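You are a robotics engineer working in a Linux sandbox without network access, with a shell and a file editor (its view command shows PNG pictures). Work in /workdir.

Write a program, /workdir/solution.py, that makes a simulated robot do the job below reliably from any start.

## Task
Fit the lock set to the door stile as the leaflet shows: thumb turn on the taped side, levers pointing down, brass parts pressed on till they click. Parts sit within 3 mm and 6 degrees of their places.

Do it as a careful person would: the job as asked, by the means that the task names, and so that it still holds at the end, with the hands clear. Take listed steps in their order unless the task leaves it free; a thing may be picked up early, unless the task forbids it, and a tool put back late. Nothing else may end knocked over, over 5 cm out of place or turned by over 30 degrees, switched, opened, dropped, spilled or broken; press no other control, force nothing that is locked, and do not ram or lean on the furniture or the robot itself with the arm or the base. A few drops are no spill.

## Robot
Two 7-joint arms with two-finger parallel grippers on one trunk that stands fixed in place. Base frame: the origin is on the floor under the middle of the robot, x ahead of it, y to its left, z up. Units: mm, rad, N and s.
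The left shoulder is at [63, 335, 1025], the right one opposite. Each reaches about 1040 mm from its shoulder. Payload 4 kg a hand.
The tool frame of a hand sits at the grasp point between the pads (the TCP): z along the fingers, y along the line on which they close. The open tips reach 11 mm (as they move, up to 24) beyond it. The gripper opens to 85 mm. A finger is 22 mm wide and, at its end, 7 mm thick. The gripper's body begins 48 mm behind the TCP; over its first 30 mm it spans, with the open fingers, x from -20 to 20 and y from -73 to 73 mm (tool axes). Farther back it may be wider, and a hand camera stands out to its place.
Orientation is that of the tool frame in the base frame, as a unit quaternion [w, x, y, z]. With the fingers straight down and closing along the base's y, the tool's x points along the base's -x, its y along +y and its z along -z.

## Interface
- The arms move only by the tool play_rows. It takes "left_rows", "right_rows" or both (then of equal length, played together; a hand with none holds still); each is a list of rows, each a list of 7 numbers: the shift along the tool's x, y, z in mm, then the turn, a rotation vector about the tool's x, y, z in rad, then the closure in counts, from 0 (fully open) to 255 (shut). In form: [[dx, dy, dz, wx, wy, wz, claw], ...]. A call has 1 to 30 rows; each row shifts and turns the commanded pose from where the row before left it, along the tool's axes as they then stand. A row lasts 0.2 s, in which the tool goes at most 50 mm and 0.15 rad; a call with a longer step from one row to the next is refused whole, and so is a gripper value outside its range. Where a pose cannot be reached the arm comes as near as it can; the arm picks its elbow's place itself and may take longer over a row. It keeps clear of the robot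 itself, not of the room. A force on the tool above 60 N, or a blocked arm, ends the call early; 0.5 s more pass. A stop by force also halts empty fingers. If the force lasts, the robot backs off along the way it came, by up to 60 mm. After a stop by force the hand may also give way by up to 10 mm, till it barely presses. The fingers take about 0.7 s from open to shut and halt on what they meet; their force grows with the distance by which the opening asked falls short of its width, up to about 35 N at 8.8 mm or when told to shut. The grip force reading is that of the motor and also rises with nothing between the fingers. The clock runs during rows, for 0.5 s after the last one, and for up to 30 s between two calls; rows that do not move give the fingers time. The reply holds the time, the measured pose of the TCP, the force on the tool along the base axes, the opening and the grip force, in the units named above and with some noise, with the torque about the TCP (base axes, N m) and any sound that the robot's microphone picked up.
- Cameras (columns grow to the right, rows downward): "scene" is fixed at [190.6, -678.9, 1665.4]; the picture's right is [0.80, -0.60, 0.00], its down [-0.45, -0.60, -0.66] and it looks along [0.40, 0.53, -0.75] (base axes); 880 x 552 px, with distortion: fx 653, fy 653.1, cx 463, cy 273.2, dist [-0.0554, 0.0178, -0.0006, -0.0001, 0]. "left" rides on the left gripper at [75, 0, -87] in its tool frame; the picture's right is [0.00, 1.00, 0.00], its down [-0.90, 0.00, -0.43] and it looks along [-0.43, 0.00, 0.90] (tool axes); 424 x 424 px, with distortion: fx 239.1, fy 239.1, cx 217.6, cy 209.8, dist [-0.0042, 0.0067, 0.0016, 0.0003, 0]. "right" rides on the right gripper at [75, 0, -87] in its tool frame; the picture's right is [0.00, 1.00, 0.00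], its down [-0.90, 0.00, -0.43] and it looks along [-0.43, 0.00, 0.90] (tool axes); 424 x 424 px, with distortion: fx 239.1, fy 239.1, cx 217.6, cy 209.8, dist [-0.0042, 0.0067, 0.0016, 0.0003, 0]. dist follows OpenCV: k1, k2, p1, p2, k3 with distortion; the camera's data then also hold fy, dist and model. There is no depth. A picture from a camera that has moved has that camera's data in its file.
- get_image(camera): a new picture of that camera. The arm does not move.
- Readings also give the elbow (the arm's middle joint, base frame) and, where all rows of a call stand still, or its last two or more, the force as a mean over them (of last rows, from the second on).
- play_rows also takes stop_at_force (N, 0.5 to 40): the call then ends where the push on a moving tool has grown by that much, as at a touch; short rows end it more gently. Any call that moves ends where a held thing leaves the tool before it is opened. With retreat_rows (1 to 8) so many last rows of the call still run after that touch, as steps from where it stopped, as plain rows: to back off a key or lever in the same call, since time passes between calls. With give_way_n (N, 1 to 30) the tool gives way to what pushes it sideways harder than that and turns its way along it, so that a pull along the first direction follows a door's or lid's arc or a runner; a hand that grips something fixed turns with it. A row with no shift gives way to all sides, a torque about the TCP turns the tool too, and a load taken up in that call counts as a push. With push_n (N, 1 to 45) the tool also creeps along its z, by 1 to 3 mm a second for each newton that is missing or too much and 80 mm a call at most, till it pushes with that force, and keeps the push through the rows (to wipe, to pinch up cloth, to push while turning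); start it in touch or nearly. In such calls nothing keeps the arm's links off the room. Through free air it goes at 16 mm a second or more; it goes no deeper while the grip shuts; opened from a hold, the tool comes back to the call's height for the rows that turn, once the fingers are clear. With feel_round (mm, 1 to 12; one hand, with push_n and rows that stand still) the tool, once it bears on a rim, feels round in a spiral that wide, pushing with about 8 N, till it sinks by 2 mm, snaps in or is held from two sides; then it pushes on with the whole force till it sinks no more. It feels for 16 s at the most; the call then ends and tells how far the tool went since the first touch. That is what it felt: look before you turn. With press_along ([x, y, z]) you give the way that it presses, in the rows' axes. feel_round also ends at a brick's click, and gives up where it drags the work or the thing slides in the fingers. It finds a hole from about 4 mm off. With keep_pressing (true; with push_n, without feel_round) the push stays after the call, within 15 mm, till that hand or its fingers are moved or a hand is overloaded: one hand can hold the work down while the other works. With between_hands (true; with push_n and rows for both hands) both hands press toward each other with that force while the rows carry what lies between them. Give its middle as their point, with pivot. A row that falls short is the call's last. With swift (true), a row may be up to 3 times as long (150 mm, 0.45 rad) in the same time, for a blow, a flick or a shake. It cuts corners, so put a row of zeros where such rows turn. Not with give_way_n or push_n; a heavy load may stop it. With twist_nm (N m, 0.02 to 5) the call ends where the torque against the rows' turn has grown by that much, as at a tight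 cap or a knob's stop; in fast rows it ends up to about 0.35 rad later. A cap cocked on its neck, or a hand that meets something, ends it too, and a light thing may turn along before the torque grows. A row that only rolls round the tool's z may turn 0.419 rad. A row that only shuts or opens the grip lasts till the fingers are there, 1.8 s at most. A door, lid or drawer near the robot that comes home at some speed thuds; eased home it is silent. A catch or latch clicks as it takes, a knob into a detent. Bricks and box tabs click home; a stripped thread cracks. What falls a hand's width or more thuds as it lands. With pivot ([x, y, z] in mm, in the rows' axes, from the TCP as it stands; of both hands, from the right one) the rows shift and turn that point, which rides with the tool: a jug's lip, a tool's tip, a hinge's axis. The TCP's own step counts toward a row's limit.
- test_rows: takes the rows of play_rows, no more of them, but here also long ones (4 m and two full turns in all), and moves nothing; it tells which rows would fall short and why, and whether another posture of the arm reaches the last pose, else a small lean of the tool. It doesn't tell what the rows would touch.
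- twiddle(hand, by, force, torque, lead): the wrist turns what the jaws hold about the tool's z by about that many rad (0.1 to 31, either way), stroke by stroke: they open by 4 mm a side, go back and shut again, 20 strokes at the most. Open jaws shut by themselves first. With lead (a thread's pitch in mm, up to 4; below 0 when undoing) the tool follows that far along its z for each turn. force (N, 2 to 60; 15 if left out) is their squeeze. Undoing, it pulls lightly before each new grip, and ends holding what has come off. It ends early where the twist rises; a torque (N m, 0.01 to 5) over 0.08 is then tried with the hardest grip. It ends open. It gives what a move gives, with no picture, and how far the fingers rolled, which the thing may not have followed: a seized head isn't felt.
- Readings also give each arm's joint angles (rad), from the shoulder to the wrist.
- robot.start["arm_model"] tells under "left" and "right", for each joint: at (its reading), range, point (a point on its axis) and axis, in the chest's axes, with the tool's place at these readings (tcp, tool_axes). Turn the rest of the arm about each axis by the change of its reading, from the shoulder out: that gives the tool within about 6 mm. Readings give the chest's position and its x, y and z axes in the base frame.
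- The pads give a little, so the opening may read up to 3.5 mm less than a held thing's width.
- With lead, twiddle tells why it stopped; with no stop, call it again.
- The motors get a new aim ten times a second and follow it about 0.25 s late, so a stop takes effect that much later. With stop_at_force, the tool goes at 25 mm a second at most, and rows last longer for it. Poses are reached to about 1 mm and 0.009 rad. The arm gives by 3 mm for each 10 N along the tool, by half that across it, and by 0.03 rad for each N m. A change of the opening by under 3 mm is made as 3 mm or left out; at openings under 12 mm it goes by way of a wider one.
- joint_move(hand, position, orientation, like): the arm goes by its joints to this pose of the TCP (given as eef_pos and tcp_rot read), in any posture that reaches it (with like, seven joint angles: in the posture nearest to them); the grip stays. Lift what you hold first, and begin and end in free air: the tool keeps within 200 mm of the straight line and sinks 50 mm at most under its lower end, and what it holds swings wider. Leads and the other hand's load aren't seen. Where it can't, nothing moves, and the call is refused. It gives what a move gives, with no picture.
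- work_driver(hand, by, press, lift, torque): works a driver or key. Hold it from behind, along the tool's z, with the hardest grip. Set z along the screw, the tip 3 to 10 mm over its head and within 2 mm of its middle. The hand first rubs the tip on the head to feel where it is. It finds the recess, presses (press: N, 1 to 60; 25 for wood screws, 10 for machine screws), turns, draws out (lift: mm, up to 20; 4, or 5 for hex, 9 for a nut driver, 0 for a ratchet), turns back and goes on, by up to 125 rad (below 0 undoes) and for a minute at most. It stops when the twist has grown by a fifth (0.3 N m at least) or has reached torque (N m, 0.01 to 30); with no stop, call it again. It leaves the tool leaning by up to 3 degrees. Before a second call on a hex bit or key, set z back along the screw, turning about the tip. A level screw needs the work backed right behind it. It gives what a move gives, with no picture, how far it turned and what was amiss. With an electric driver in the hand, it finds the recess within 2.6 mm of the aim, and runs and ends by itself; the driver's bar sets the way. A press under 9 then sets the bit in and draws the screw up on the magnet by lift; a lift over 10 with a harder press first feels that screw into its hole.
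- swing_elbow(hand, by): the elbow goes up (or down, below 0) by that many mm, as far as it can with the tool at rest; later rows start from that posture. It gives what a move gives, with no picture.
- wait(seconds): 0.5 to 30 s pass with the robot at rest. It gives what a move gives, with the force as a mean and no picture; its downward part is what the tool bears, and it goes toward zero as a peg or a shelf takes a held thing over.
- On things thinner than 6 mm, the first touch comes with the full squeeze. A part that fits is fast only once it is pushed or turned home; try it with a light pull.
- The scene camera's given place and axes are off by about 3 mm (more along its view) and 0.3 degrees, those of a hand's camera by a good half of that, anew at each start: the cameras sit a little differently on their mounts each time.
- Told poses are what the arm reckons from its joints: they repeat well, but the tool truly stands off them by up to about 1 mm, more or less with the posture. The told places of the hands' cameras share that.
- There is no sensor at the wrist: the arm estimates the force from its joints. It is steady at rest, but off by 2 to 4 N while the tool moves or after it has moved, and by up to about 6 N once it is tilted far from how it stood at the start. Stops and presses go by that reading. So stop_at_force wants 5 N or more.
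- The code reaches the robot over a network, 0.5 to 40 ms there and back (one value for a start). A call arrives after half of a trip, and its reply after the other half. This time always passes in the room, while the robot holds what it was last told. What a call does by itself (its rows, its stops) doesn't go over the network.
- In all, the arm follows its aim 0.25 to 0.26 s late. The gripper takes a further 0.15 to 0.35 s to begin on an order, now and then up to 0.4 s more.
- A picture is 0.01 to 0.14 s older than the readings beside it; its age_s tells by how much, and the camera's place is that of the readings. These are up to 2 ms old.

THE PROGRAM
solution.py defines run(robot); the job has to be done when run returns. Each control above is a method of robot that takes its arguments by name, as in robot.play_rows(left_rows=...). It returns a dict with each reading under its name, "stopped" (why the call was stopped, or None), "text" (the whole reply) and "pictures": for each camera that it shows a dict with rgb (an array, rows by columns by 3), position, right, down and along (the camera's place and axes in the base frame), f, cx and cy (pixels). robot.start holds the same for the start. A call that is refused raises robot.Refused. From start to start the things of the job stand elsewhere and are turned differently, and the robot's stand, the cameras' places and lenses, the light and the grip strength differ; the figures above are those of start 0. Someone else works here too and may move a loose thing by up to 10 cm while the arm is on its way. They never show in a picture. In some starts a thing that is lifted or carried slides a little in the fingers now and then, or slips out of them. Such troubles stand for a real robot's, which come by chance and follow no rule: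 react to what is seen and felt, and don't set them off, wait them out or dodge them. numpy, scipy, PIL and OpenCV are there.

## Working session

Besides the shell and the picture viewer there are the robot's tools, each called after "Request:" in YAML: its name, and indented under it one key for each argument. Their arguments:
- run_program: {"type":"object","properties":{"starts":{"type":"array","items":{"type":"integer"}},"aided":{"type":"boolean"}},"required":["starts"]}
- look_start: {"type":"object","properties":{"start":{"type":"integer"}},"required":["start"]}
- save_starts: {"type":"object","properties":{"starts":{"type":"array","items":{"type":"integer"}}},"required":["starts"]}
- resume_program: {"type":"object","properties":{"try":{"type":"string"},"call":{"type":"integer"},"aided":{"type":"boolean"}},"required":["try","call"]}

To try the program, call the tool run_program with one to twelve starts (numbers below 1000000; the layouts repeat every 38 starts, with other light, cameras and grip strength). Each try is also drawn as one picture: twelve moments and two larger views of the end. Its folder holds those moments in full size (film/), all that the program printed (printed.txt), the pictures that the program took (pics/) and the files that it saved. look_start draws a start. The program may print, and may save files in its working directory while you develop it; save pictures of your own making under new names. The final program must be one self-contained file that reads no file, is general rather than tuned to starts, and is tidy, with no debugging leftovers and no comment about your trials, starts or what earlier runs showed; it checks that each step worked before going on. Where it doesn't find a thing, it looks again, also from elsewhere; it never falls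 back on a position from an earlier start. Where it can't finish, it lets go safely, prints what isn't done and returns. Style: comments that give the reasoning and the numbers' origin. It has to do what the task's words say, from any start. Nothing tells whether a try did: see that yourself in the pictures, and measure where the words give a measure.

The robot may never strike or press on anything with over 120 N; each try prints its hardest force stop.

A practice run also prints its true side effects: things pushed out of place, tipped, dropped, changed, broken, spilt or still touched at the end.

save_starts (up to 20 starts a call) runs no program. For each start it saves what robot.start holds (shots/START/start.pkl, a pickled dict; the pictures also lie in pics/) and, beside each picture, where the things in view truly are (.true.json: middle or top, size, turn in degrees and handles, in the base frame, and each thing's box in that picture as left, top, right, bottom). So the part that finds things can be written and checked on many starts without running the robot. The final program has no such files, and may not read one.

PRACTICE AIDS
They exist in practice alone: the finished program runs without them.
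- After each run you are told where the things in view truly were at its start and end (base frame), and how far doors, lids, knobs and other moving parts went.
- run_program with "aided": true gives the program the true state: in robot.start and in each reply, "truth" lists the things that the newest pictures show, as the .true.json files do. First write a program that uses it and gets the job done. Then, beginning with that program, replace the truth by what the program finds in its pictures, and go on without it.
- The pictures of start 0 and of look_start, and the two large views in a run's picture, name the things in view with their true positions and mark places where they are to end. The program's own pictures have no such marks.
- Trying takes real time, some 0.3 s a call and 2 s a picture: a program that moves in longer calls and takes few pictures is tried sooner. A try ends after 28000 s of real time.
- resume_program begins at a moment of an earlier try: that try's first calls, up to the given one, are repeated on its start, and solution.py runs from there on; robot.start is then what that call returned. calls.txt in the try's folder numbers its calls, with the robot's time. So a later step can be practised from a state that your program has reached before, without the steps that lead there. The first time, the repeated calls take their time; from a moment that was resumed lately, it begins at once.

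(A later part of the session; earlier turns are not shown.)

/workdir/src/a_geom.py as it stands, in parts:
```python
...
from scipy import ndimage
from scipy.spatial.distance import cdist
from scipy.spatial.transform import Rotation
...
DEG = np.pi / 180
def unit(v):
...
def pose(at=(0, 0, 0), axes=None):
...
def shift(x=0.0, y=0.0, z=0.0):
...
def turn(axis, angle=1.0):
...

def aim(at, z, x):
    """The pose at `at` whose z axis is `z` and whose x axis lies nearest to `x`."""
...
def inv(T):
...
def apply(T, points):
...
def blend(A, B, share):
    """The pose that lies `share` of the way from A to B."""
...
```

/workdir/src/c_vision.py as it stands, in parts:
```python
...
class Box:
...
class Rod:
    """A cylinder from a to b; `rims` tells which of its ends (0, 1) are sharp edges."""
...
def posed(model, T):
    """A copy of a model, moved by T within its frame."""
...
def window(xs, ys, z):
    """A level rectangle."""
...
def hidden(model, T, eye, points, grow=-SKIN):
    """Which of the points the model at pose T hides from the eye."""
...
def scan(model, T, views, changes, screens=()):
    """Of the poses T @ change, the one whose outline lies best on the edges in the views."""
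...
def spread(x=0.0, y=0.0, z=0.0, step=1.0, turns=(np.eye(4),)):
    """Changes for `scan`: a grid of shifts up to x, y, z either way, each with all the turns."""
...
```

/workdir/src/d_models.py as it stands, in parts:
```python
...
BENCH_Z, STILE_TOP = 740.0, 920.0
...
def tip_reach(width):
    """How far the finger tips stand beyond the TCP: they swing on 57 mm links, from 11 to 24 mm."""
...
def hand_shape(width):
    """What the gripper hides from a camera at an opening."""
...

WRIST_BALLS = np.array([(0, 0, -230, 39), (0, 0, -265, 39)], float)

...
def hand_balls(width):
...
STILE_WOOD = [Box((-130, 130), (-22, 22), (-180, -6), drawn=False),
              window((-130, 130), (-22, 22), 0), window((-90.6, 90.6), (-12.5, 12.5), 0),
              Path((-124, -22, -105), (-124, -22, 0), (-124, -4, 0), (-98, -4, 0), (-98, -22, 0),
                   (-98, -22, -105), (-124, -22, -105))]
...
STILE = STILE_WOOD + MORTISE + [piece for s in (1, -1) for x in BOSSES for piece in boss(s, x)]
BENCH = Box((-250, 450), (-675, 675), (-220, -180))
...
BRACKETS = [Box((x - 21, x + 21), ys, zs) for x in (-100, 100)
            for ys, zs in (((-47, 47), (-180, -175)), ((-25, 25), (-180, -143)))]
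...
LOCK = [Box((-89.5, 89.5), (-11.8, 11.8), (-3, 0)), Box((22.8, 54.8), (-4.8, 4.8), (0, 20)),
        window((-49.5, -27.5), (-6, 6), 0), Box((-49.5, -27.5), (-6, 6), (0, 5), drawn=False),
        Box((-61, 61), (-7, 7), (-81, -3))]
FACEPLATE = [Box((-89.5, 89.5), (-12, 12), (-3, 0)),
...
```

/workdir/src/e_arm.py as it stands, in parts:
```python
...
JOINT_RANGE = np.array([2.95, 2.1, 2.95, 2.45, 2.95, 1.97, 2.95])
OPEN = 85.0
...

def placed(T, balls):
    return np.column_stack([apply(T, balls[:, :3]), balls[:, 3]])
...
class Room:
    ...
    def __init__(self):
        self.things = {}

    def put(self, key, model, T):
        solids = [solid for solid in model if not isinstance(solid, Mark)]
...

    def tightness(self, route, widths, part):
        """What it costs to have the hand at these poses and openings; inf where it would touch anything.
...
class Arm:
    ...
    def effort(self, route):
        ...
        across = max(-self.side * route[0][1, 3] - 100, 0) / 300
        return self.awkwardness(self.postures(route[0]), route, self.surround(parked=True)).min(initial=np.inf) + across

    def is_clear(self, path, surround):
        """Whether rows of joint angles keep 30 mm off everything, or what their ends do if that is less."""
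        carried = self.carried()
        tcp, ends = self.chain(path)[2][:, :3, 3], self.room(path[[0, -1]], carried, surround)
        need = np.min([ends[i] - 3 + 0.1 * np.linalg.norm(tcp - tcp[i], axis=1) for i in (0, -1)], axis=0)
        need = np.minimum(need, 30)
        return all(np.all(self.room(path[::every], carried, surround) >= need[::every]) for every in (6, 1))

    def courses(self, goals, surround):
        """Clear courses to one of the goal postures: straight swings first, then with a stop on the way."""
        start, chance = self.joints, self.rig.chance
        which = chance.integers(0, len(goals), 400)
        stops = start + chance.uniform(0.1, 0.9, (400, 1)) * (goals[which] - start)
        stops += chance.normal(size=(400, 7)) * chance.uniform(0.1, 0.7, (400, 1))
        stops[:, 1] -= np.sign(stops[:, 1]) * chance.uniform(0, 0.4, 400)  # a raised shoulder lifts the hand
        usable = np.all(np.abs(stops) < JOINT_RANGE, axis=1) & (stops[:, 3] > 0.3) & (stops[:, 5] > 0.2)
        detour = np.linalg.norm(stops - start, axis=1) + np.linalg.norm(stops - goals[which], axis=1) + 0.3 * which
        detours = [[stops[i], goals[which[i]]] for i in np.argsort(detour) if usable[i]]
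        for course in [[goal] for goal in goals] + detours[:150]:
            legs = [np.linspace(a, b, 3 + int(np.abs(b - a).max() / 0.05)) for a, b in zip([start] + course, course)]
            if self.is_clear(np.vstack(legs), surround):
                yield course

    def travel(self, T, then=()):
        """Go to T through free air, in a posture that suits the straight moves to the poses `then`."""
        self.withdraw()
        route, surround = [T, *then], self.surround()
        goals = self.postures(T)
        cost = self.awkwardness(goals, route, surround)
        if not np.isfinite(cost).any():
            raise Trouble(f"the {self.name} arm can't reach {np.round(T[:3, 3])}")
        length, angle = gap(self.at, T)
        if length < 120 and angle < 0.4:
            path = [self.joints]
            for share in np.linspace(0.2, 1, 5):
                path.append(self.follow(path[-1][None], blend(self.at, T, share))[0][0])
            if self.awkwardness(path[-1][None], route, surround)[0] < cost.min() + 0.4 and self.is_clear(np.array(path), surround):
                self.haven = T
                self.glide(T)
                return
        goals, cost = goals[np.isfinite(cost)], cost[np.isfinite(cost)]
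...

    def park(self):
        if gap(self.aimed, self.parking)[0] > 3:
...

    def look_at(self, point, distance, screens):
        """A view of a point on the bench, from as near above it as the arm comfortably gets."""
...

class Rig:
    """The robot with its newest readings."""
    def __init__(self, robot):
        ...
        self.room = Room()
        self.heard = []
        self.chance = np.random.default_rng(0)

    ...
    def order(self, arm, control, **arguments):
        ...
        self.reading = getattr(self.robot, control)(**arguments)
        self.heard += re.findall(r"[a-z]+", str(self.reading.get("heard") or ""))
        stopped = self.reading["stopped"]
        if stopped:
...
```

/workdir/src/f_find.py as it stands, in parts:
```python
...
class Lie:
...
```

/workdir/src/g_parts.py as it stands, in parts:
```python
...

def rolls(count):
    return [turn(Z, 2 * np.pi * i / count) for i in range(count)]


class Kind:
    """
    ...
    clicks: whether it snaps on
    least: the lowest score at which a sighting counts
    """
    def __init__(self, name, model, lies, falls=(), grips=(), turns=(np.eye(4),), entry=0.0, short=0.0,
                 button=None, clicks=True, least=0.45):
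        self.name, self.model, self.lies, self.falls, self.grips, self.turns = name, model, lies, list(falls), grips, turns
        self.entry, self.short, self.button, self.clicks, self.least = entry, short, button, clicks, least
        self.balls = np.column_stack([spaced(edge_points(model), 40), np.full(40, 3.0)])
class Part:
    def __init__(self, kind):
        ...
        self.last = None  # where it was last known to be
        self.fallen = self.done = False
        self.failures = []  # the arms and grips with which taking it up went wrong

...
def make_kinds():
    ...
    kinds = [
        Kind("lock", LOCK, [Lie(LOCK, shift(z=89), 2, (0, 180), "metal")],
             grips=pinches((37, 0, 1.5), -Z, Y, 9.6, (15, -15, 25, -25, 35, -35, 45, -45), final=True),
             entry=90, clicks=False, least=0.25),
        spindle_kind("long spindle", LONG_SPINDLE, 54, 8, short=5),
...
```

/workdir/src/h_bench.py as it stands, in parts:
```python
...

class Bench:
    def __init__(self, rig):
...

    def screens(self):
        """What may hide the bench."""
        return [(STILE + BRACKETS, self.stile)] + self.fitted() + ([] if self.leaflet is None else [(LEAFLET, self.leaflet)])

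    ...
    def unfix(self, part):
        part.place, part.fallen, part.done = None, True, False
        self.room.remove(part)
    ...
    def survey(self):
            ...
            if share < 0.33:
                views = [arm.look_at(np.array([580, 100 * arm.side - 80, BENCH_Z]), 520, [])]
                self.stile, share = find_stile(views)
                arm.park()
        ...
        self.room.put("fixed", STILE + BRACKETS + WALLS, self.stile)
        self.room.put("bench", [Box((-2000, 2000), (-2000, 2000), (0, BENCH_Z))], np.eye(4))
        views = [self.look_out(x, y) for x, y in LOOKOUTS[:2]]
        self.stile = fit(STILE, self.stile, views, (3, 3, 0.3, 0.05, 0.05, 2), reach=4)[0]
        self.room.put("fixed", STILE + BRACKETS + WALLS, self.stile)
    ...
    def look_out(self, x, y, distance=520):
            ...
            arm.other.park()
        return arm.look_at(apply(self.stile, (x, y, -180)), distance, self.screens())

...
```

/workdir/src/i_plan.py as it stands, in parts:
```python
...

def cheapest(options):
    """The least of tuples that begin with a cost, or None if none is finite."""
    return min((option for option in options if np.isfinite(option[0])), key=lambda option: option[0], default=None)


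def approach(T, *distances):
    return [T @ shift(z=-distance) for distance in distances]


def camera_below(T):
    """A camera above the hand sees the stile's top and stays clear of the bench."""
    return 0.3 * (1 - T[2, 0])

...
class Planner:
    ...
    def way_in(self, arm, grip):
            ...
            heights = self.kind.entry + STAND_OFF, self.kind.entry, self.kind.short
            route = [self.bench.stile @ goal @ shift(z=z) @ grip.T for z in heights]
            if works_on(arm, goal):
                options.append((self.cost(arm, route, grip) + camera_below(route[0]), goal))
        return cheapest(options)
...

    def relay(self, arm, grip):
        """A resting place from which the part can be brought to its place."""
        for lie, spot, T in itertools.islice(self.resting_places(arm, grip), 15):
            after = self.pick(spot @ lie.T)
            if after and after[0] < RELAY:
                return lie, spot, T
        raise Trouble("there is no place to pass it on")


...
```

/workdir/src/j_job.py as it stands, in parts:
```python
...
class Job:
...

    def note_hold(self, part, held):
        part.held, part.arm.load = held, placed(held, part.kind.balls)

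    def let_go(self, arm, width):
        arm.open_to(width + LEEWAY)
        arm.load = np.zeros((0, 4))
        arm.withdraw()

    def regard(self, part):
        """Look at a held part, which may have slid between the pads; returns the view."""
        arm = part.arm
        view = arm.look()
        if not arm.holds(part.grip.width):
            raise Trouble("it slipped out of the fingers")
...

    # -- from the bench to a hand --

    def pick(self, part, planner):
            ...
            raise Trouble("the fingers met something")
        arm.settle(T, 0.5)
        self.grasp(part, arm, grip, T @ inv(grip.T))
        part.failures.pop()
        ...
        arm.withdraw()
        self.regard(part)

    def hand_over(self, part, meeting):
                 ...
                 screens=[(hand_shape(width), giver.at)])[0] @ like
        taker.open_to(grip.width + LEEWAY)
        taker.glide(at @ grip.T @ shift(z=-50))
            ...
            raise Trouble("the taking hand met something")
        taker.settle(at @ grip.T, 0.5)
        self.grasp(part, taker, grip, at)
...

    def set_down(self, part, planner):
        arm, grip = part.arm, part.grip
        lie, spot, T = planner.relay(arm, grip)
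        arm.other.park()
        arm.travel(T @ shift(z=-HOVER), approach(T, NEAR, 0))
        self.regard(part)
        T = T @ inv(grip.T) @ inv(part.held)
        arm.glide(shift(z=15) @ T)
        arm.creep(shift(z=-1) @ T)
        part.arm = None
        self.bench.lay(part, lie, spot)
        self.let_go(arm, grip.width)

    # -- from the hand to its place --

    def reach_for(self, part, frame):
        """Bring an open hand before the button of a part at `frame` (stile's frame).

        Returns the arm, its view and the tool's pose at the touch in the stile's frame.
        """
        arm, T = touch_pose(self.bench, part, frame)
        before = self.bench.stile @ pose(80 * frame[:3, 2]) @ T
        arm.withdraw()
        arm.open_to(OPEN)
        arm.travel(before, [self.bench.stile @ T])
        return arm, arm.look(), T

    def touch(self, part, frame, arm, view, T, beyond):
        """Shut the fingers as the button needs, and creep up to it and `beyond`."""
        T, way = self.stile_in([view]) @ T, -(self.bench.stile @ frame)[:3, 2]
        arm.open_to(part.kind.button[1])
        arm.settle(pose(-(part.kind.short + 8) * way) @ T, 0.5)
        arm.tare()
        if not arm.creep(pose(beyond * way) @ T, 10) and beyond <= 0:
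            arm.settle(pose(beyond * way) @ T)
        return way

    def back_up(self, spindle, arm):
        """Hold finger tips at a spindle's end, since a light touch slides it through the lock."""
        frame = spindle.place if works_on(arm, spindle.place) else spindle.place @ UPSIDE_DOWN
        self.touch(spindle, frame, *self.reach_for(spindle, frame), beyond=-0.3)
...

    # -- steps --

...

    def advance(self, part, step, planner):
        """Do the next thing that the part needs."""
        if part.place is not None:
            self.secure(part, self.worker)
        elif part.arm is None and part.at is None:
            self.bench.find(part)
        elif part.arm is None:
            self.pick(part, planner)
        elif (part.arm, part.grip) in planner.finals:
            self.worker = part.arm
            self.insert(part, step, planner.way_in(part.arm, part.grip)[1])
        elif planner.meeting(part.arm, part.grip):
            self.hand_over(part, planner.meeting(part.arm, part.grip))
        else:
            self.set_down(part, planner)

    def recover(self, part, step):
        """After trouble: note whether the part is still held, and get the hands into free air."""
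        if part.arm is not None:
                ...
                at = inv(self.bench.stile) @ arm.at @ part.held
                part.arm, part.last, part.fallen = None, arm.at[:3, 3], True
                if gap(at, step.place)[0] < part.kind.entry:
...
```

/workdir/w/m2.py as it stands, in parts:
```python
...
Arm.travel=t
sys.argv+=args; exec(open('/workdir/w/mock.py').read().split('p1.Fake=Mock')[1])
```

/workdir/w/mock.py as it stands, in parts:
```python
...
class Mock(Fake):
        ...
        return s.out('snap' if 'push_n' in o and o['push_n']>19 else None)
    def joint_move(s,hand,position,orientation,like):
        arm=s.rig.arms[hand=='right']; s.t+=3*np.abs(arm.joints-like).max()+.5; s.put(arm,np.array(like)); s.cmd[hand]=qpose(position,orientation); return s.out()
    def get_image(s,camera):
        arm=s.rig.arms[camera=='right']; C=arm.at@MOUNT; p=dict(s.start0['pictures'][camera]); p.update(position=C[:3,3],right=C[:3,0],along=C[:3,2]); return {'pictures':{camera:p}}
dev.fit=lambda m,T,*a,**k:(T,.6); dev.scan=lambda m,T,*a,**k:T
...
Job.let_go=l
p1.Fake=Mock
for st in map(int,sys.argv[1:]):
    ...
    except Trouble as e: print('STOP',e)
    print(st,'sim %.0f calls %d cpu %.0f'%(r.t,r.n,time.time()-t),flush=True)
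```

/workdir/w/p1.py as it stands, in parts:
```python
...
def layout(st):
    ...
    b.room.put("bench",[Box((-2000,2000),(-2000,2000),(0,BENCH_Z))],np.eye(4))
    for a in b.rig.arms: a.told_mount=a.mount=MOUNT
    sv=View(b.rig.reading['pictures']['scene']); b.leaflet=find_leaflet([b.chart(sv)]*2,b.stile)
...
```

View /workdir/w/m.png

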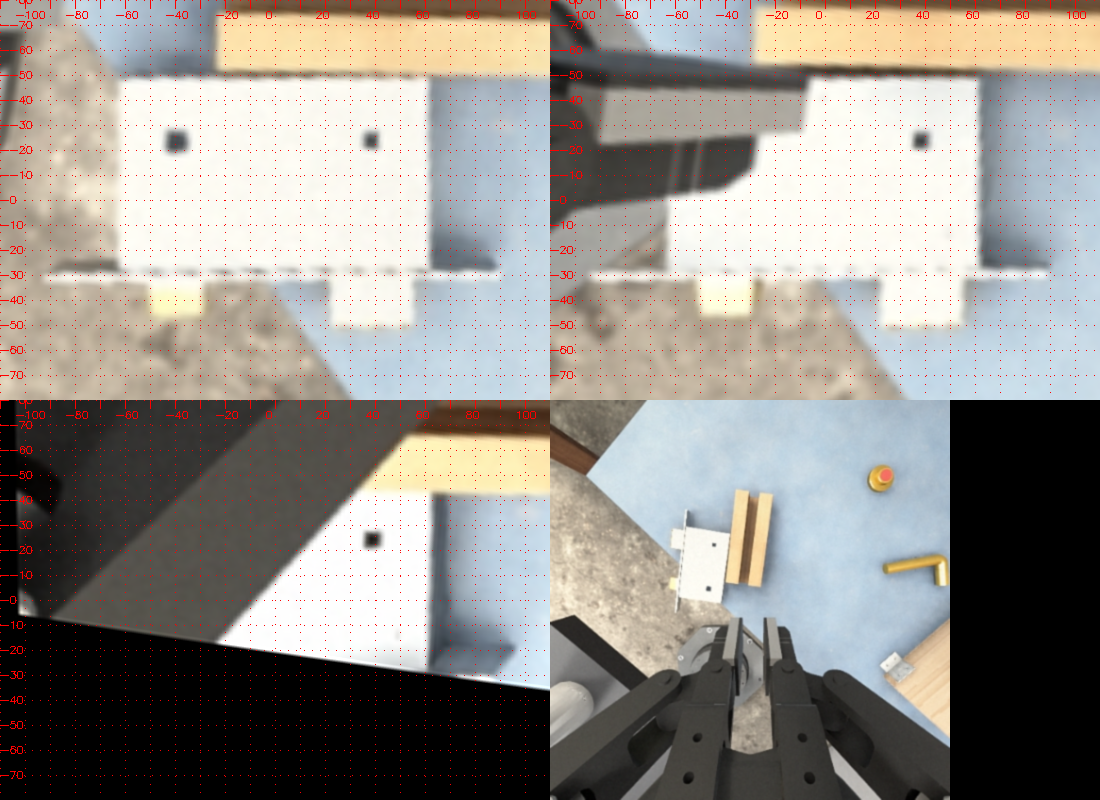

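```bash
cd /workdir; cp -r src w/src_ctx4; python - <<'E'
import re
def sub(path, old, new, count=1):
    s=open(path).read(); assert old in s,(path,old[:60]); open(path,'w').write(s.replace(old,new,count))
def between(path, a, b, new):
    s=open(path).read(); i=s.index(a); j=s.index(b,i) if b else len(s); open(path,'w').write(s[:i]+new+s[j:])
sub('src/a_geom.py','from scipy.spatial.distance','from scipy.sparse.csgraph import dijkstra\nfrom scipy.spatial.distance')
sub('src/a_geom.py','def aim(','''def rolls(count):
    return [turn(Z, 2 * np.pi * i / count) for i in range(count)]


def aim(''')
sub('src/g_parts.py','''def rolls(count):
    return [turn(Z, 2 * np.pi * i / count) for i in range(count)]


''','')
sub('src/d_models.py','WRIST_BALLS =','''# What else of a hand stands in the way of the other hand's camera: its body, camera and module.
HAND_BODY = [Rod((0, 0, -75), (0, 0, -330), 42), Box((-57, 97), (-23, 23), (-120, -80)),
             Box((0, 80), (-55, 55), (-170, -140))]
WRIST_BALLS =''')
between('src/e_arm.py','    def is_clear(','    def park(','''    def is_clear(self, path, surround):
        """Whether rows of joint angles keep 30 mm off everything, or what their ends do if that is less."""
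        carried = self.carried()
        tcp, ends = self.chain(path)[2][:, :3, 3], self.room(path[[0, -1]], carried, surround)
        need = np.min([ends[i] - 3 + 0.1 * np.linalg.norm(tcp - tcp[i], axis=1) for i in (0, -1)], axis=0)
        need = np.minimum(need, 30)
        return all(np.all(self.room(path[::every], carried, surround) >= need[::every]) for every in (6, 1))

    def stops(self, ends, surround):
        """Postures in free air to go by: above the first two `ends`, and strewn between all of them."""
        chance, lifted = self.rig.chance, []
        for end, height in itertools.product(ends[:2], (60, 110, 160, 220)):
            for x, y in ((0, 0), *chance.normal(size=(3, 2)) * 50):
                joints, good = self.follow(end[None], shift(x, y, height) @ self.chain(end)[2][0])
                lifted += list(joints[good])
        strewn = ends[0] + chance.uniform(0, 1, (200, 1)) * (chance.choice(ends[1:], 200) - ends[0])
        strewn += chance.normal(size=(200, 7)) * chance.uniform(0.1, 0.7, (200, 1))
        strewn[:, 1] -= np.sign(strewn[:, 1]) * chance.uniform(0, 0.4, 200)  # a raised shoulder lifts the hand
        stops = np.vstack([*lifted, strewn])
        stops = stops[np.all(np.abs(stops) < JOINT_RANGE, axis=1) & (stops[:, 3] > 0.3) & (stops[:, 5] > 0.2)]
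        return stops[self.room(stops, self.carried(), surround) > 35][:100]

    def courses(self, goals, costs, surround):
        """Clear courses to the goal postures, the shortest first; legs are checked only as they come up."""
        nodes = np.vstack([self.joints, goals])
        nodes = np.vstack([nodes, self.stops(nodes, surround)])
        lengths, checked = cdist(nodes, nodes) + 0.3, set()
        # A part that slips should fall on the bench, and not far.
        tcp = self.chain(nodes)[2][:, :3, 3]
        risk = np.maximum(tcp[:, 2] - 950, 0) / 200 + 2.0 * (self.rig.room.overhang(tcp) > -60)
        lengths += risk * (len(self.load) > 0)
        for _ in range(800):
            far, before = dijkstra(lengths, indices=0, return_predecessors=True)
            course = [1 + np.argmin(far[1:1 + len(goals)] + 3 * costs)]
            if np.isinf(far[course[0]]):
                return
            while course[0]:
                course.insert(0, before[course[0]])
            legs = list(zip(course, course[1:]))
            for a, b in set(legs) - checked:
                path = np.linspace(nodes[a], nodes[b], 3 + int(np.abs(nodes[b] - nodes[a]).max() / 0.05))
                if not self.is_clear(path, surround):
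                    lengths[a, b] = lengths[b, a] = np.inf
                    break
                checked.add((a, b))
            else:
                yield nodes[course[1:]]
                lengths[legs[-1]] = np.inf

    def travel(self, T, then=()):
        """Go to T through free air, in a posture that suits the straight moves to the poses `then`."""
        self.withdraw()
        route, surround = [T, *then], self.surround()
        goals = self.postures(T)
        costs = self.awkwardness(goals, route, surround)
        if not np.isfinite(costs).any():
            raise Trouble(f"the {self.name} arm can't reach {np.round(T[:3, 3])}")
        length, angle = gap(self.at, T)
        if length < 120 and angle < 0.4:
            path = [self.joints]
            for share in np.linspace(0.2, 1, 5):
                path.append(self.follow(path[-1][None], blend(self.at, T, share))[0][0])
            if self.awkwardness(path[-1][None], route, surround)[0] < costs.min() + 0.4 and self.is_clear(np.array(path), surround):
                self.haven = T
                self.glide(T)
                return
        best = np.argsort(costs + 0.15 * np.abs(goals - self.joints).sum(1))[:min(4, np.isfinite(costs).sum())]
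        for attempt in range(4):
            # After a refusal another course is tried, from wherever the arm has got to.
            for *stops, goal in itertools.islice(self.courses(goals[best], costs[best], surround), attempt, attempt + 1):
                if all(self.swing(self.chain(stop)[2][0], stop) for stop in stops) and self.swing(T, goal):
                    return
        raise Trouble(f"the {self.name} arm finds no clear way to {np.round(T[:3, 3])}")

    def make_way(self, route):
        """Send the other arm away if it hinders this one on a route."""
        surround = self.surround()
        if (min(between(placed(T, self.carried()), surround) for T in route) < 30
                or self.awkwardness(self.postures(route[0]), route, surround).min(initial=np.inf) > 1.5):
            self.other.park()

''')
between('src/e_arm.py','    def look_at(','class Rig','''    def look_at(self, point, eyes, avoid=np.zeros((0, 4))):
        """A view of a point from the best of some eyes (cost, place) that the arm comfortably gets to."""
        self.withdraw()
        self.open_to(OPEN)
        surround, carried, options = np.vstack([self.surround(), avoid]), self.carried(), []
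        for cost, eye in sorted(eyes, key=lambda item: item[0]):
            if cheapest(options) and cheapest(options)[0] < cost + 0.7:
                break
            for roll in rolls(8):
                # Tipped by 9 degrees, since the fingers fill the bottom of the picture.
                T = aim(eye, point - eye, Y) @ roll @ turn(X, -9 * DEG) @ inv(self.mount)
                if min(self.rig.room.gap(placed(T, carried)), between(placed(T, carried), surround)) > 40:
                    goals = self.postures(T)
                    costs = self.awkwardness(goals, [T], surround) + 0.1 * np.abs(goals - self.joints).sum(1)
                    options.append((cost + costs.min(initial=np.inf), T))
        if not cheapest(options):
            raise Trouble(f"the {self.name} arm can't look at {np.round(point)}")
        self.travel(cheapest(options)[1])
        return self.look()


''')
sub('src/e_arm.py','def placed(','''def cheapest(options):
    """The least of tuples that begin with a cost, or None if none is finite."""
    return min((option for option in options if np.isfinite(option[0])), key=lambda option: option[0], default=None)


def eyes_round(point, distance, rises):
    """Places at a distance from a point: at each rise (degrees) a ring of them, about 25 degrees apart."""
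    return [(rise, point + distance * apply(roll @ turn(Y, -rise * DEG), X))
            for rise in rises for roll in rolls(max(1, 4 * round(4 * np.cos(rise * DEG) + 0.4)))]


def placed(''')
between('src/i_plan.py','def cheapest(','def approach(','')
sub('src/e_arm.py','''    def tightness(''','''    def overhang(self, points):
        """How far points lie beyond the bench's edge (below 0: within it)."""
        return (np.abs(points[..., :2] - self.top[0]) - self.top[1]).max(-1)

    def tightness(''')
sub('src/e_arm.py','''        self.things = {}
''','''        self.things = {}
        self.top = np.zeros(2), np.zeros(2)  # the middle and the half sizes of the bench's top
''')
sub('src/e_arm.py','''        return self.awkwardness(self.postures(route[0]), route, self.surround(parked=True)).min(initial=np.inf) + across
''','''        cost = self.awkwardness(self.postures(route[0]), route, self.surround(parked=True)).min(initial=np.inf) + across
        return cost + 3 * max(cost - 2.5, 0) ** 2  # near the limit a small correction may be out of reach
''')
sub('src/h_bench.py','''                views = [arm.look_at(np.array([580, 100 * arm.side - 80, BENCH_Z]), 520, [])]
''','''                views = [look_down(arm, np.array([580, 100 * arm.side - 80, BENCH_Z]), 520, [])]
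''')
sub('src/h_bench.py','''        return arm.look_at(apply(self.stile, (x, y, -180)), distance, self.screens())''','''        return look_down(arm, apply(self.stile, (x, y, -180)), distance, self.screens())''')
sub('src/h_bench.py','class Bench:','''def look_down(arm, point, distance, screens):
    """A view of a point on the bench, from as near above it as the arm comfortably gets."""
    return arm.look_at(point, [(0.03 * (90 - rise), eye) for rise, eye in eyes_round(point, distance, (90, 78, 66, 54))
                               if not any(hidden(model, T, eye, point[None] + 10 * Z, grow=15)[0] for model, T in screens)])


class Bench:''')
sub('src/h_bench.py','''        self.room.put("bench", [Box((-2000, 2000), (-2000, 2000), (0, BENCH_Z))], np.eye(4))
''','''        self.room.put("bench", [Box((-2000, 2000), (-2000, 2000), (0, BENCH_Z))], np.eye(4))
        self.room.top = apply(self.stile, (BENCH.low + BENCH.high) / 2)[:2], (BENCH.high - BENCH.low)[:2] / 2
''')
sub('src/d_models.py','''        window((-49.5, -27.5), (-6, 6), 0), Box((-49.5, -27.5), (-6, 6), (0, 5), drawn=False),
''','''        window((-49.5, -27.5), (-6, 6), 0), Box((-49.5, -27.5), (-6, 6), (0, 8), drawn=False),
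''')
E
grep -n "def hand_shape" -A14 src/d_models.py | head -3; sed -n 1,30p src/i_plan.py
```

```text
25:def hand_shape(width):
26-    """What the gripper hides from a camera at an opening."""
27-    half, tip = width / 2, tip_reach(width)
# ---------------------------------------------------------------------------
# Choosing arms and grips.  Costs are about 0 for an easy pose and 1 for a strained one.
# ---------------------------------------------------------------------------

HOVER, NEAR = 120.0, 45.0  # how far back along the fingers the hand stops to look at a part
STAND_OFF = 55.0  # how far before its entry a part is first held, with the boss still in view
LEEWAY = 12.0  # how much wider than a part the fingers open
HAND_OVER, RELAY = 5.0, 15.0  # what it costs to pass a part on in the air, or by way of the bench


def approach(T, *distances):
    return [T @ shift(z=-distance) for distance in distances]


def camera_below(T):
    """A camera above the hand sees the stile's top and stays clear of the bench."""
    return 0.3 * (1 - T[2, 0])


def works_on(arm, frame):
    """Each arm keeps to its own face of the stile; the top is open to both."""
    return arm.side * frame[1, 2] > -0.5


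class Planner:
    """The ways to bring one part to one place."""

    def __init__(self, bench, part, place):
        self.bench, self.room, self.arms = bench, bench.room, bench.rig.arms
        self.part, self.kind, self.place = part, part.kind, place
```

```bash
cd /workdir; cat > w/ed.py <<'E'
def sub(path, old, new, count=1):
    path='/workdir/src/'+path if '/' not in path else path
    s=open(path).read(); assert old in s,(path,old[:60]); open(path,'w').write(s.replace(old,new,count))
def between(path, a, b, new):
    path='/workdir/src/'+path if '/' not in path else path
    s=open(path).read(); i=s.index(a); j=s.index(b,i) if b else len(s); open(path,'w').write(s[:i]+new+s[j:])
E
cd w; python - <<'E'
from ed import *
sub('d_models.py','(0, 8), drawn=False)','(0, 5), drawn=False)')
sub('e_arm.py','''    def look_at(self, point, eyes, avoid=np.zeros((0, 4))):
        """A view of a point from the best of some eyes (cost, place) that the arm comfortably gets to."""''','''    def face(self, point, eyes, avoid=np.zeros((0, 4))):
        """Aim the camera at a point from the best of some eyes (cost, place) that the arm comfortably gets to."""''')
sub('e_arm.py','''        self.travel(cheapest(options)[1])
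        return self.look()
''','''        self.travel(cheapest(options)[1])
''')
sub('h_bench.py','''    return arm.look_at(point, [(0.03 * (90 - rise), eye) for rise, eye in eyes_round(point, distance, (90, 78, 66, 54))
                               if not any(hidden(model, T, eye, point[None] + 10 * Z, grow=15)[0] for model, T in screens)])
''','''    arm.face(point, [(0.03 * (90 - rise), eye) for rise, eye in eyes_round(point, distance, (90, 78, 66, 54))
                     if not any(hidden(model, T, eye, point[None] + 10 * Z, grow=15)[0] for model, T in screens)])
    return arm.look()
''')
sub('h_bench.py','''    def screens(self):
        """What may hide the bench."""
        return [(STILE + BRACKETS, self.stile)] + self.fitted() + (''','''    def screens(self, but=None):
        """What may hide the bench."""
        return [(STILE + BRACKETS, self.stile)] + self.fitted(but) + (''')
sub('h_bench.py','part.place, part.fallen, part.done = None, True, False','part.place, part.fallen, part.pressed, part.done = None, True, False, False')
sub('g_parts.py','''        self.fallen = self.done = False
''','''        self.fallen = self.pressed = self.done = False
''')
sub('g_parts.py','''    least: the lowest''','''    peek: how far aside it is first held, where it would hide the stile from the hand's camera
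    least: the lowest''')
sub('g_parts.py','''button=None, clicks=True, least=0.45):''','''button=None, clicks=True, peek=0.0, least=0.45):''')
sub('g_parts.py','''self.entry, self.short, self.button, self.clicks, self.least = entry, short, button, clicks, least''','''self.entry, self.short, self.button, self.clicks, self.peek, self.least = entry, short, button, clicks, peek, least''')
sub('g_parts.py','''[Lie(LOCK, shift(z=89), 2, (0, 180), "metal")],
             grips=pinches(''','''[Lie(LOCK, shift(z=89), 2, (0, 180), "metal")], [Lie(LOCK, shift(z=81), 2, (0, 180))],
             pinches(''')
sub('g_parts.py','entry=90, clicks=False, least=0.25)','entry=90, button=((0, 0, 0), 0), clicks=False, peek=60, least=0.25)')
sub('i_plan.py','''            route = [self.bench.stile @ goal @ shift(z=z) @ grip.T for z in heights]
''','''            route = [self.bench.stile @ goal @ shift(z=z) @ grip.T for z in heights]
            route[0] = shift(y=arm.side * self.kind.peek) @ route[0]
''')
sub('i_plan.py','''    def relay(self, arm, grip):
        """A resting place from which the part can be brought to its place."""
        for lie, spot, T in itertools.islice(self.resting_places(arm, grip), 15):
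            after = self.pick(spot @ lie.T)
            if after and after[0] < RELAY:
                return lie, spot, T
        raise Trouble("there is no place to pass it on")
''','''    def relay(self, arm, grip):
        """A resting place, if possible one from which the part can be brought straight to its place."""
        places = list(itertools.islice(self.resting_places(arm, grip), 15))
        if not places:
            raise Trouble("there is no room to put it down")
        return next((place for place in places if (self.pick(place[1] @ place[0].T) or [np.inf])[0] < RELAY), places[0])
''')
open('/workdir/src/i_watch.py','w').write('''

# ---------------------------------------------------------------------------
# Watching the work.  A hand's camera lies in the very plane in which a part slides
# between the pads, so held and fitted parts are measured by the other hand's camera.
# ---------------------------------------------------------------------------

# Slides between the pads that are looked for (tool axes): up to 8 mm and 16 degrees.
SLIDES = spread(8, 0, 8, 1.0, [turn(Y, a * DEG) for a in range(-16, 17)])
STILE_MARKS = spaced(edge_points(STILE_WOOD[1:3]), 30)


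def hand_screen(arm, tool=None):
    return hand_shape(arm.width) + HAND_BODY, arm.at if tool is None else tool


def stile_in(bench, views, screens=()):
    """The stile as an arm sees it from where it is: that cancels the arm's own error of about 1 mm."""
    return fit(STILE, bench.stile, views, (2, 2, 2, 0.1, 0.1, 0.5), reach=5, screens=bench.fitted() + list(screens))[0]


def watch(bench, arm, part, at, merit, tools):
    """Aim an arm's camera at a part that is `at` a pose by the stile.

    `merit` rates a line of sight from 0 to 1; the other hand is at the first of `tools` and will
    go on to the others.
    """
    points = apply(at, part.kind.balls[:, :3])
    middle, hand = points.mean(0), hand_screen(arm.other, tools[0])
    eyes = [eye for _, eye in eyes_round(middle, 200 + np.ptp(points, axis=0).max() / 2, range(15, 91, 15))]
    shown = np.array([1 - np.any([hidden(*screen, eye, points, grow=1) for screen in bench.screens(part) + [hand]], 0).mean()
                      for eye in eyes])
    costs = [4 * (1 - merit(unit(eye - middle))) + 3 * (1 - share) + np.linalg.norm(eye - (arm.at @ arm.mount)[:3, 3]) / 1000
             + 2 * hidden(*hand, eye, apply(bench.stile, STILE_MARKS)).mean()
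             for eye, share in zip(eyes, shown / max(shown.max(), 0.01))]
    arm.face(middle, zip(costs, eyes), np.vstack([placed(T, arm.other.carried()) for T in tools]))


def held_pose(part, view, tool, slack, screens):
    """Where a view across the pads shows a held part, the hand being at `tool`.

    The part is taken to have slid only where that fits the picture clearly better.
    """
    pads = shift(z=tip_reach(part.grip.width) - 8)
    model, screens = posed(part.kind.model, inv(pads) @ part.held), [hand_screen(part.arm, tool), *screens]
    (T, share), (slid, slid_share) = (fit(model, scan(model, tool @ pads, [view], changes, screens), [view], slack, 3.0, screens)
                                      for changes in (spread(2, min(slack[1], 2), 2, 0.5), SLIDES))
    return (slid if slid_share > share + 0.06 else T) @ inv(pads) @ part.held


def stands_out(bench, part):
    """How far out of its place a fitted part stands, seen from the side; raises Lost if it isn't there."""
    arm = max(bench.rig.arms, key=lambda arm: np.linalg.norm(arm.at[:3, 3] - part.last))
    watch(bench, arm, part, bench.stile @ part.place, lambda way: 1 - (way @ (bench.stile @ part.place)[:3, 2]) ** 2, [arm.other.at])
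    view, hand = arm.look(), hand_screen(arm.other)
    stile = stile_in(bench, [view], [hand])
    place, screens = stile @ part.place, [(STILE, stile), hand, *bench.fitted(but=part)]
    T = scan(part.kind.model, place, [view], spread(0, 0, part.kind.short + 8, 0.5), screens)
    T, share = fit(part.kind.model, T, [view], (0.7, 0.7, 2, 0.5, 0.5, 1), reach=3, screens=screens)
    if share < 0.25:
        raise Lost()
    return (inv(place) @ T)[2, 3]
''')
between('j_job.py','    def note_hold(','    # -- from the bench','''    def note_hold(self, part, held):
        part.held, part.arm.load = held, placed(held, part.kind.balls)

    def check_hold(self, part):
        if not part.arm.holds(part.grip.width):
            raise Trouble("it slipped out of the fingers")

    def let_go(self, arm, width):
        arm.open_to(width + LEEWAY)
        arm.load = np.zeros((0, 4))
        arm.withdraw()

''')
sub('j_job.py','''        arm.settle(T, 0.5)
        self.grasp(part, arm, grip, T @ inv(grip.T))''','''        arm.settle(T, 0.8)
        self.grasp(part, arm, grip, T @ inv(grip.T))''')
sub('j_job.py','''        arm.withdraw()
        self.regard(part)

    def hand_over''','''        arm.withdraw()
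        self.check_hold(part)

    def hand_over''')
between('j_job.py','''        self.regard(part)
        # The taker goes''','''        taker.open_to(grip.width + LEEWAY)''','''        self.check_hold(part)
        # The taker goes by what its own camera sees, as the two arms disagree by up to 2 mm.
        at = held_pose(part, taker.look(), giver.at, (2, 2, 2, 1.5, 1.5, 1.5), []) @ like
''')
sub('j_job.py','taker.settle(at @ grip.T, 0.5)','taker.settle(at @ grip.T, 0.8)')
between('j_job.py','    def set_down(','    # -- steps --','''    def set_down(self, part, planner):
        arm, grip = part.arm, part.grip
        lie, spot, T = planner.relay(arm, grip)
        arm.other.park()
        arm.travel(T @ shift(z=-HOVER), approach(T, NEAR, 0))
        T = T @ inv(grip.T) @ inv(part.held)
        arm.glide(shift(z=25) @ T)
        if arm.creep(shift(z=-1) @ T):
            arm.creep(shift(z=-1) @ T)
        part.arm, part.misses = None, 0
        self.bench.lay(part, lie, spot)
        self.let_go(arm, grip.width)

    # -- from the hand to its place --

    def touch(self, part, frame, beyond):
        """Creep with the finger tips up to the button of a part at `frame` (stile's frame), and `beyond`.

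        Returns the arm and the way that it goes.
        """
        arm, T = touch_pose(self.bench, part, frame)
        route = [self.bench.stile @ pose(80 * frame[:3, 2]) @ T, self.bench.stile @ T]
        arm.withdraw()
        arm.open_to(OPEN)
        if part.arm is None and not len(arm.other.load):
            arm.make_way(route)
        arm.travel(route[0], route[1:])
        T, way = stile_in(self.bench, [arm.look()]) @ T, -(self.bench.stile @ frame)[:3, 2]
        arm.open_to(part.kind.button[1])
        arm.settle(pose(-(part.kind.short + 12) * way) @ T, 0.8)
        arm.tare()
        if not (arm.creep(pose(beyond * way) @ T, 10) and arm.creep(pose(beyond * way) @ T, 10)) and beyond <= 0:
            arm.settle(pose(beyond * way) @ T, 0.5)
        return arm, way

    def back_up(self, spindle, arm):
        """Hold finger tips at a spindle's end, since a light touch slides it through the lock."""
        self.touch(spindle, spindle.place if works_on(arm, spindle.place) else spindle.place @ UPSIDE_DOWN, beyond=-0.3)

    def press_home(self, arm, way, forces):
        """Push harder and harder till it clicks; the parts do so at 15 to 30 N."""
        for force in forces:
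            if "snap" not in self.rig.heard:
                arm.press(way, force)
        arm.relax(way)

    def line_up(self, part, goal):
        """Hold a part just before its place; returns that place as the holding arm sees it."""
        arm, kind, stile = part.arm, part.kind, self.bench.stile

        def tool(height):
            return stile @ goal @ shift(z=height) @ inv(part.held)

        def look():
            view = arm.look()
            view.screens.append((kind.model, arm.at @ part.held))
            self.check_hold(part)
            return view

        route = [tool(height) for height in (kind.entry + STAND_OFF, kind.entry, kind.short)]
        arm.other.park()
        arm.travel(shift(y=arm.side * kind.peek) @ route[0], route[1:])
        views = [look()]
        arm.haven = route[0]
        arm.glide(route[0])
        watch(self.bench, arm.other, part, route[1] @ part.held, lambda way: abs(way @ route[1][:3, 1]), route[1:])
        for height in (kind.entry + STAND_OFF, kind.entry):
            arm.glide(tool(height))
            views.append(look())
            stile, across = stile_in(self.bench, views), arm.other.look()
            # The stile is in both hands' pictures, and ties the one to the other.
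            seen = stile_in(self.bench, [across], [hand_screen(arm), (kind.model, arm.at @ part.held)])
            hand = seen @ inv(stile) @ arm.at
            self.note_hold(part, inv(hand) @ held_pose(part, across, hand, (1.5, 0.25, 1.5, 0.4, 2, 0.4), [(STILE, seen)]))
        return stile @ goal

    def insert(self, part, step, goal):
        arm, kind = part.arm, part.kind
        place = self.line_up(part, goal)
        way = -place[:3, 2]

        def height():
            return (inv(place) @ arm.at @ part.held)[2, 3]

        def advanced(to):
            return pose((height() - to) * way) @ arm.aimed

        part.misses += 1
        # After a slide the fingers may stand further forward; what they can't push in is pressed later.
        short = next((h for h in kind.short + np.arange(5) if self.rig.room.gap(placed(
            self.bench.stile @ goal @ shift(z=h) @ inv(part.held), hand_balls(part.grip.width)), skip=[part]) > -1), None)
        if short is None:
            raise Trouble("it has slid too far in the fingers")
        if step.over and not any(other.over == step.over and other.side != step.side and other.kind != "rose"
                                 and self.parts[other].done for other in STEPS):
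            self.back_up(self.bench.all(step.over)[0], arm.other)
        arm.settle(place @ shift(z=kind.entry) @ inv(part.held))
        arm.tare()
        self.rig.heard.clear()
        reached, feels = np.inf, 0
        for _ in range(10):
            arm.creep(advanced(short or -3))
            if height() < short + 4:
                break
            # A stop with no headway since the last one is a rim, and not the wandering force reading.
            if height() > reached - 1:
                feels += 1
                if feels > 3 or np.linalg.norm((inv(place) @ arm.at @ part.held)[:2, 3]) > 4:
                    break
                arm.press(way, 8, feel_round=3)
            reached = height()
        if height() > short + 4:
            raise Trouble("it doesn't go in")
        if short:
            arm.glide(advanced(short))
        else:
            self.press_home(arm, way, (18, 26, 34) if kind.clicks else (8,))
        part.pressed, part.misses = "snap" in self.rig.heard, 0
        self.bench.fix(part, goal)
        self.let_go(arm, part.grip.width)

    def secure(self, part):
        """See whether a part is at its place; if not quite, push it the rest of the way with the finger tips."""
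        out = stands_out(self.bench, part)
        if (part.pressed and out < 2) if part.kind.clicks else abs(out) < 1.5:
            part.done = True
            return
        self.rig.heard.clear()
        # A spindle that has gone too far is pushed back from its other end.
        frame = part.place @ UPSIDE_DOWN if out < 0 and len(part.kind.turns) == 8 else part.place
        arm, way = self.touch(part, frame, beyond=3 if part.kind.clicks else 0)
        if part.kind.clicks:
            self.press_home(arm, way, (20, 28, 36, 44))
            part.pressed = True
        arm.withdraw()

''')
between('j_job.py','    def advance(','    def recover(','''    def advance(self, part, step, planner):
        """Do the next thing that the part needs."""
        if part.place is not None:
            self.secure(part)
        elif part.arm is None and part.at is None:
            self.bench.find(part)
        elif part.arm is None:
            self.pick(part, planner)
        elif part.misses > 1:
            self.set_down(part, planner)
        elif (part.arm, part.grip) in planner.finals:
            self.insert(part, step, planner.way_in(part.arm, part.grip)[1])
        elif planner.meeting(part.arm, part.grip):
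            self.hand_over(part, planner.meeting(part.arm, part.grip))
        else:
            self.set_down(part, planner)

''')
sub('j_job.py','part.arm, part.last, part.fallen = None, arm.at[:3, 3], True','part.arm, part.last, part.fallen, part.misses = None, arm.at[:3, 3], True, 0')
sub('g_parts.py','''        self.failures = []''','''        self.misses = 0  # tries to put it in since it was taken up
        self.failures = []''')
between('j_job.py','    def do(',None,'''    def mind_pops(self):
        """A pop is a brass part coming loose: all that can have done so are to be seen to again."""
        if "pop" in self.rig.sounds:
            levers = [step.side for step in STEPS if step.kind == "lever" and self.parts[step].place is not None]
            for step in STEPS:
                if step.over and not (step.kind == "rose" and step.side in levers):
                    self.parts[step].pressed = self.parts[step].done = False
        self.rig.sounds.clear()

    def do(self, step):
        part = self.parts[step]
        planner, troubles = Planner(self.bench, part, step.place), []
        for _ in range(40):
            try:
                self.advance(part, step, planner)
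            except Lost:
                self.bench.unfix(part)
            except Trouble as trouble:
                troubles.append(str(trouble))
                print(f"{step.title}: {trouble}")
                self.recover(part, step)
            if part.done:
                return
            if len(troubles) > 9 or troubles[-2:] == ["it wasn't found"] * 2:
                break
        if part.arm is not None:
            self.set_down(part, planner)
        raise Trouble(f"the {step.title} couldn't be fitted")

    def finish(self):
        """Take the hands out of the way."""
        for arm in self.rig.arms:
            try:
                arm.park()
            except Trouble as trouble:
                print(trouble)


def run(robot):
    job = Job(robot)
    try:
        job.bench.survey()
        job.share_out()
        for _ in range(2 * len(STEPS)):
            if job.next_step():
                job.do(job.next_step())
                job.mind_pops()
    except Trouble as trouble:
        print(f"Stopped: {trouble}")
    job.finish()
    undone = [step.title for step in STEPS if step not in job.parts or not job.parts[step].done]
    print("Not done: " + ", ".join(undone) if undone else "The lock set is fitted.")
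''')
sub('e_arm.py','''        self.heard = []
''','''        self.heard, self.sounds = [], []
''')
sub('e_arm.py','''        self.heard += re.findall(r"[a-z]+", str(self.reading.get("heard") or ""))
''','''        heard = re.findall(r"[a-z]+", str(self.reading.get("heard") or ""))
        self.heard += heard
        self.sounds += heard
''')
# mock + p1
sub('/workdir/w/p1.py',"    for a in b.rig.arms: a.told","    b.room.top = apply(b.stile, (BENCH.low + BENCH.high) / 2)[:2], (BENCH.high - BENCH.low)[:2] / 2\n    for a in b.rig.arms: a.told")
sub('/workdir/w/mock.py',"    def joint_move(s,hand,position,orientation,like):\n        arm=s.rig.arms[hand=='right'];","""    def joint_move(s,hand,position,orientation,like):
        arm=s.rig.arms[hand=='right']
        if len(arm.load): P=arm.chain(np.linspace(arm.joints,like,12))[2][:,:3,3]; s.high=max(getattr(s,'high',0),P[:,2].max()); s.over=max(getattr(s,'over',-999),s.rig.room.overhang(P).max()); s.carry=getattr(s,'carry',0)+3*np.abs(arm.joints-like).max()
        pass;""")
sub('/workdir/w/mock.py',"print(st,'sim %.0f calls %d cpu %.0f'%(r.t,r.n,time.time()-t),flush=True)","print(st,'sim %.0f calls %d cpu %.0f high %.0f over %.0f carry %.0f'%(r.t,r.n,time.time()-t,r.high,r.over,r.carry),flush=True)")
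sub('/workdir/w/mock.py',"p1.Fake=Mock","""_w=dev.watch
def w(bench,arm,part,at,merit,tools):
    _w(bench,arm,part,at,merit,tools); e=(arm.at@arm.mount)[:3,3]; m=apply(at,part.kind.balls[:,:3]).mean(0)
    if os.environ.get('V'): print('   watch',arm.name,part.kind.name,'held' if part.arm else 'fitted','merit %.2f'%merit(unit(e-m)),unit(e-m))
dev.watch=w
p1.Fake=Mock""")
E
V=1 timeout 500 python mock.py 0 2>&1 | tail -40
```

```text
   watch right lock held merit 0.97 [-0.   -0.97  0.26]
   watch right lock fitted merit 0.93 [-0.97 -0.    0.26]
   watch left long spindle held merit 0.97 [-0.97  0.    0.26]
   watch right long spindle fitted merit 1.00 [-0.  0.  1.]
   watch left short spindle held merit 0.80 [-0.8   0.33  0.5 ]
   watch right short spindle fitted merit 0.75 [-0.   -0.5   0.87]
   watch left faceplate held merit 0.97 [-0.    0.97  0.26]
   watch left faceplate fitted merit 0.93 [-0.    0.97  0.26]
   watch left faceplate fitted merit 0.93 [-0.    0.97  0.26]
   watch right indicator held merit 0.87 [-0.87 -0.    0.5 ]
   watch left indicator fitted merit 1.00 [-0.  0.  1.]
   watch left thumb turn held merit 0.97 [-0.97  0.    0.26]
   watch left thumb turn fitted merit 1.00 [-0.71  0.    0.71]
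   watch right rose held merit 0.93 [ 0.35 -0.35  0.87]
   watch left rose fitted merit 1.00 [-0.  0.  1.]
   watch left rose held merit 0.87 [-0.87  0.    0.5 ]
   watch right rose fitted merit 1.00 [-0. -0.  1.]
   watch left lever held merit 0.97 [-0.97  0.    0.26]
   watch right lever fitted merit 1.00 [-0.  0.  1.]
   watch right lever held merit 0.97 [-0.97 -0.    0.26]
   watch right lever fitted merit 1.00 [-0.97 -0.    0.26]
0 sim 845 calls 493 cpu 20 high 1090 over -74 carry 92
```

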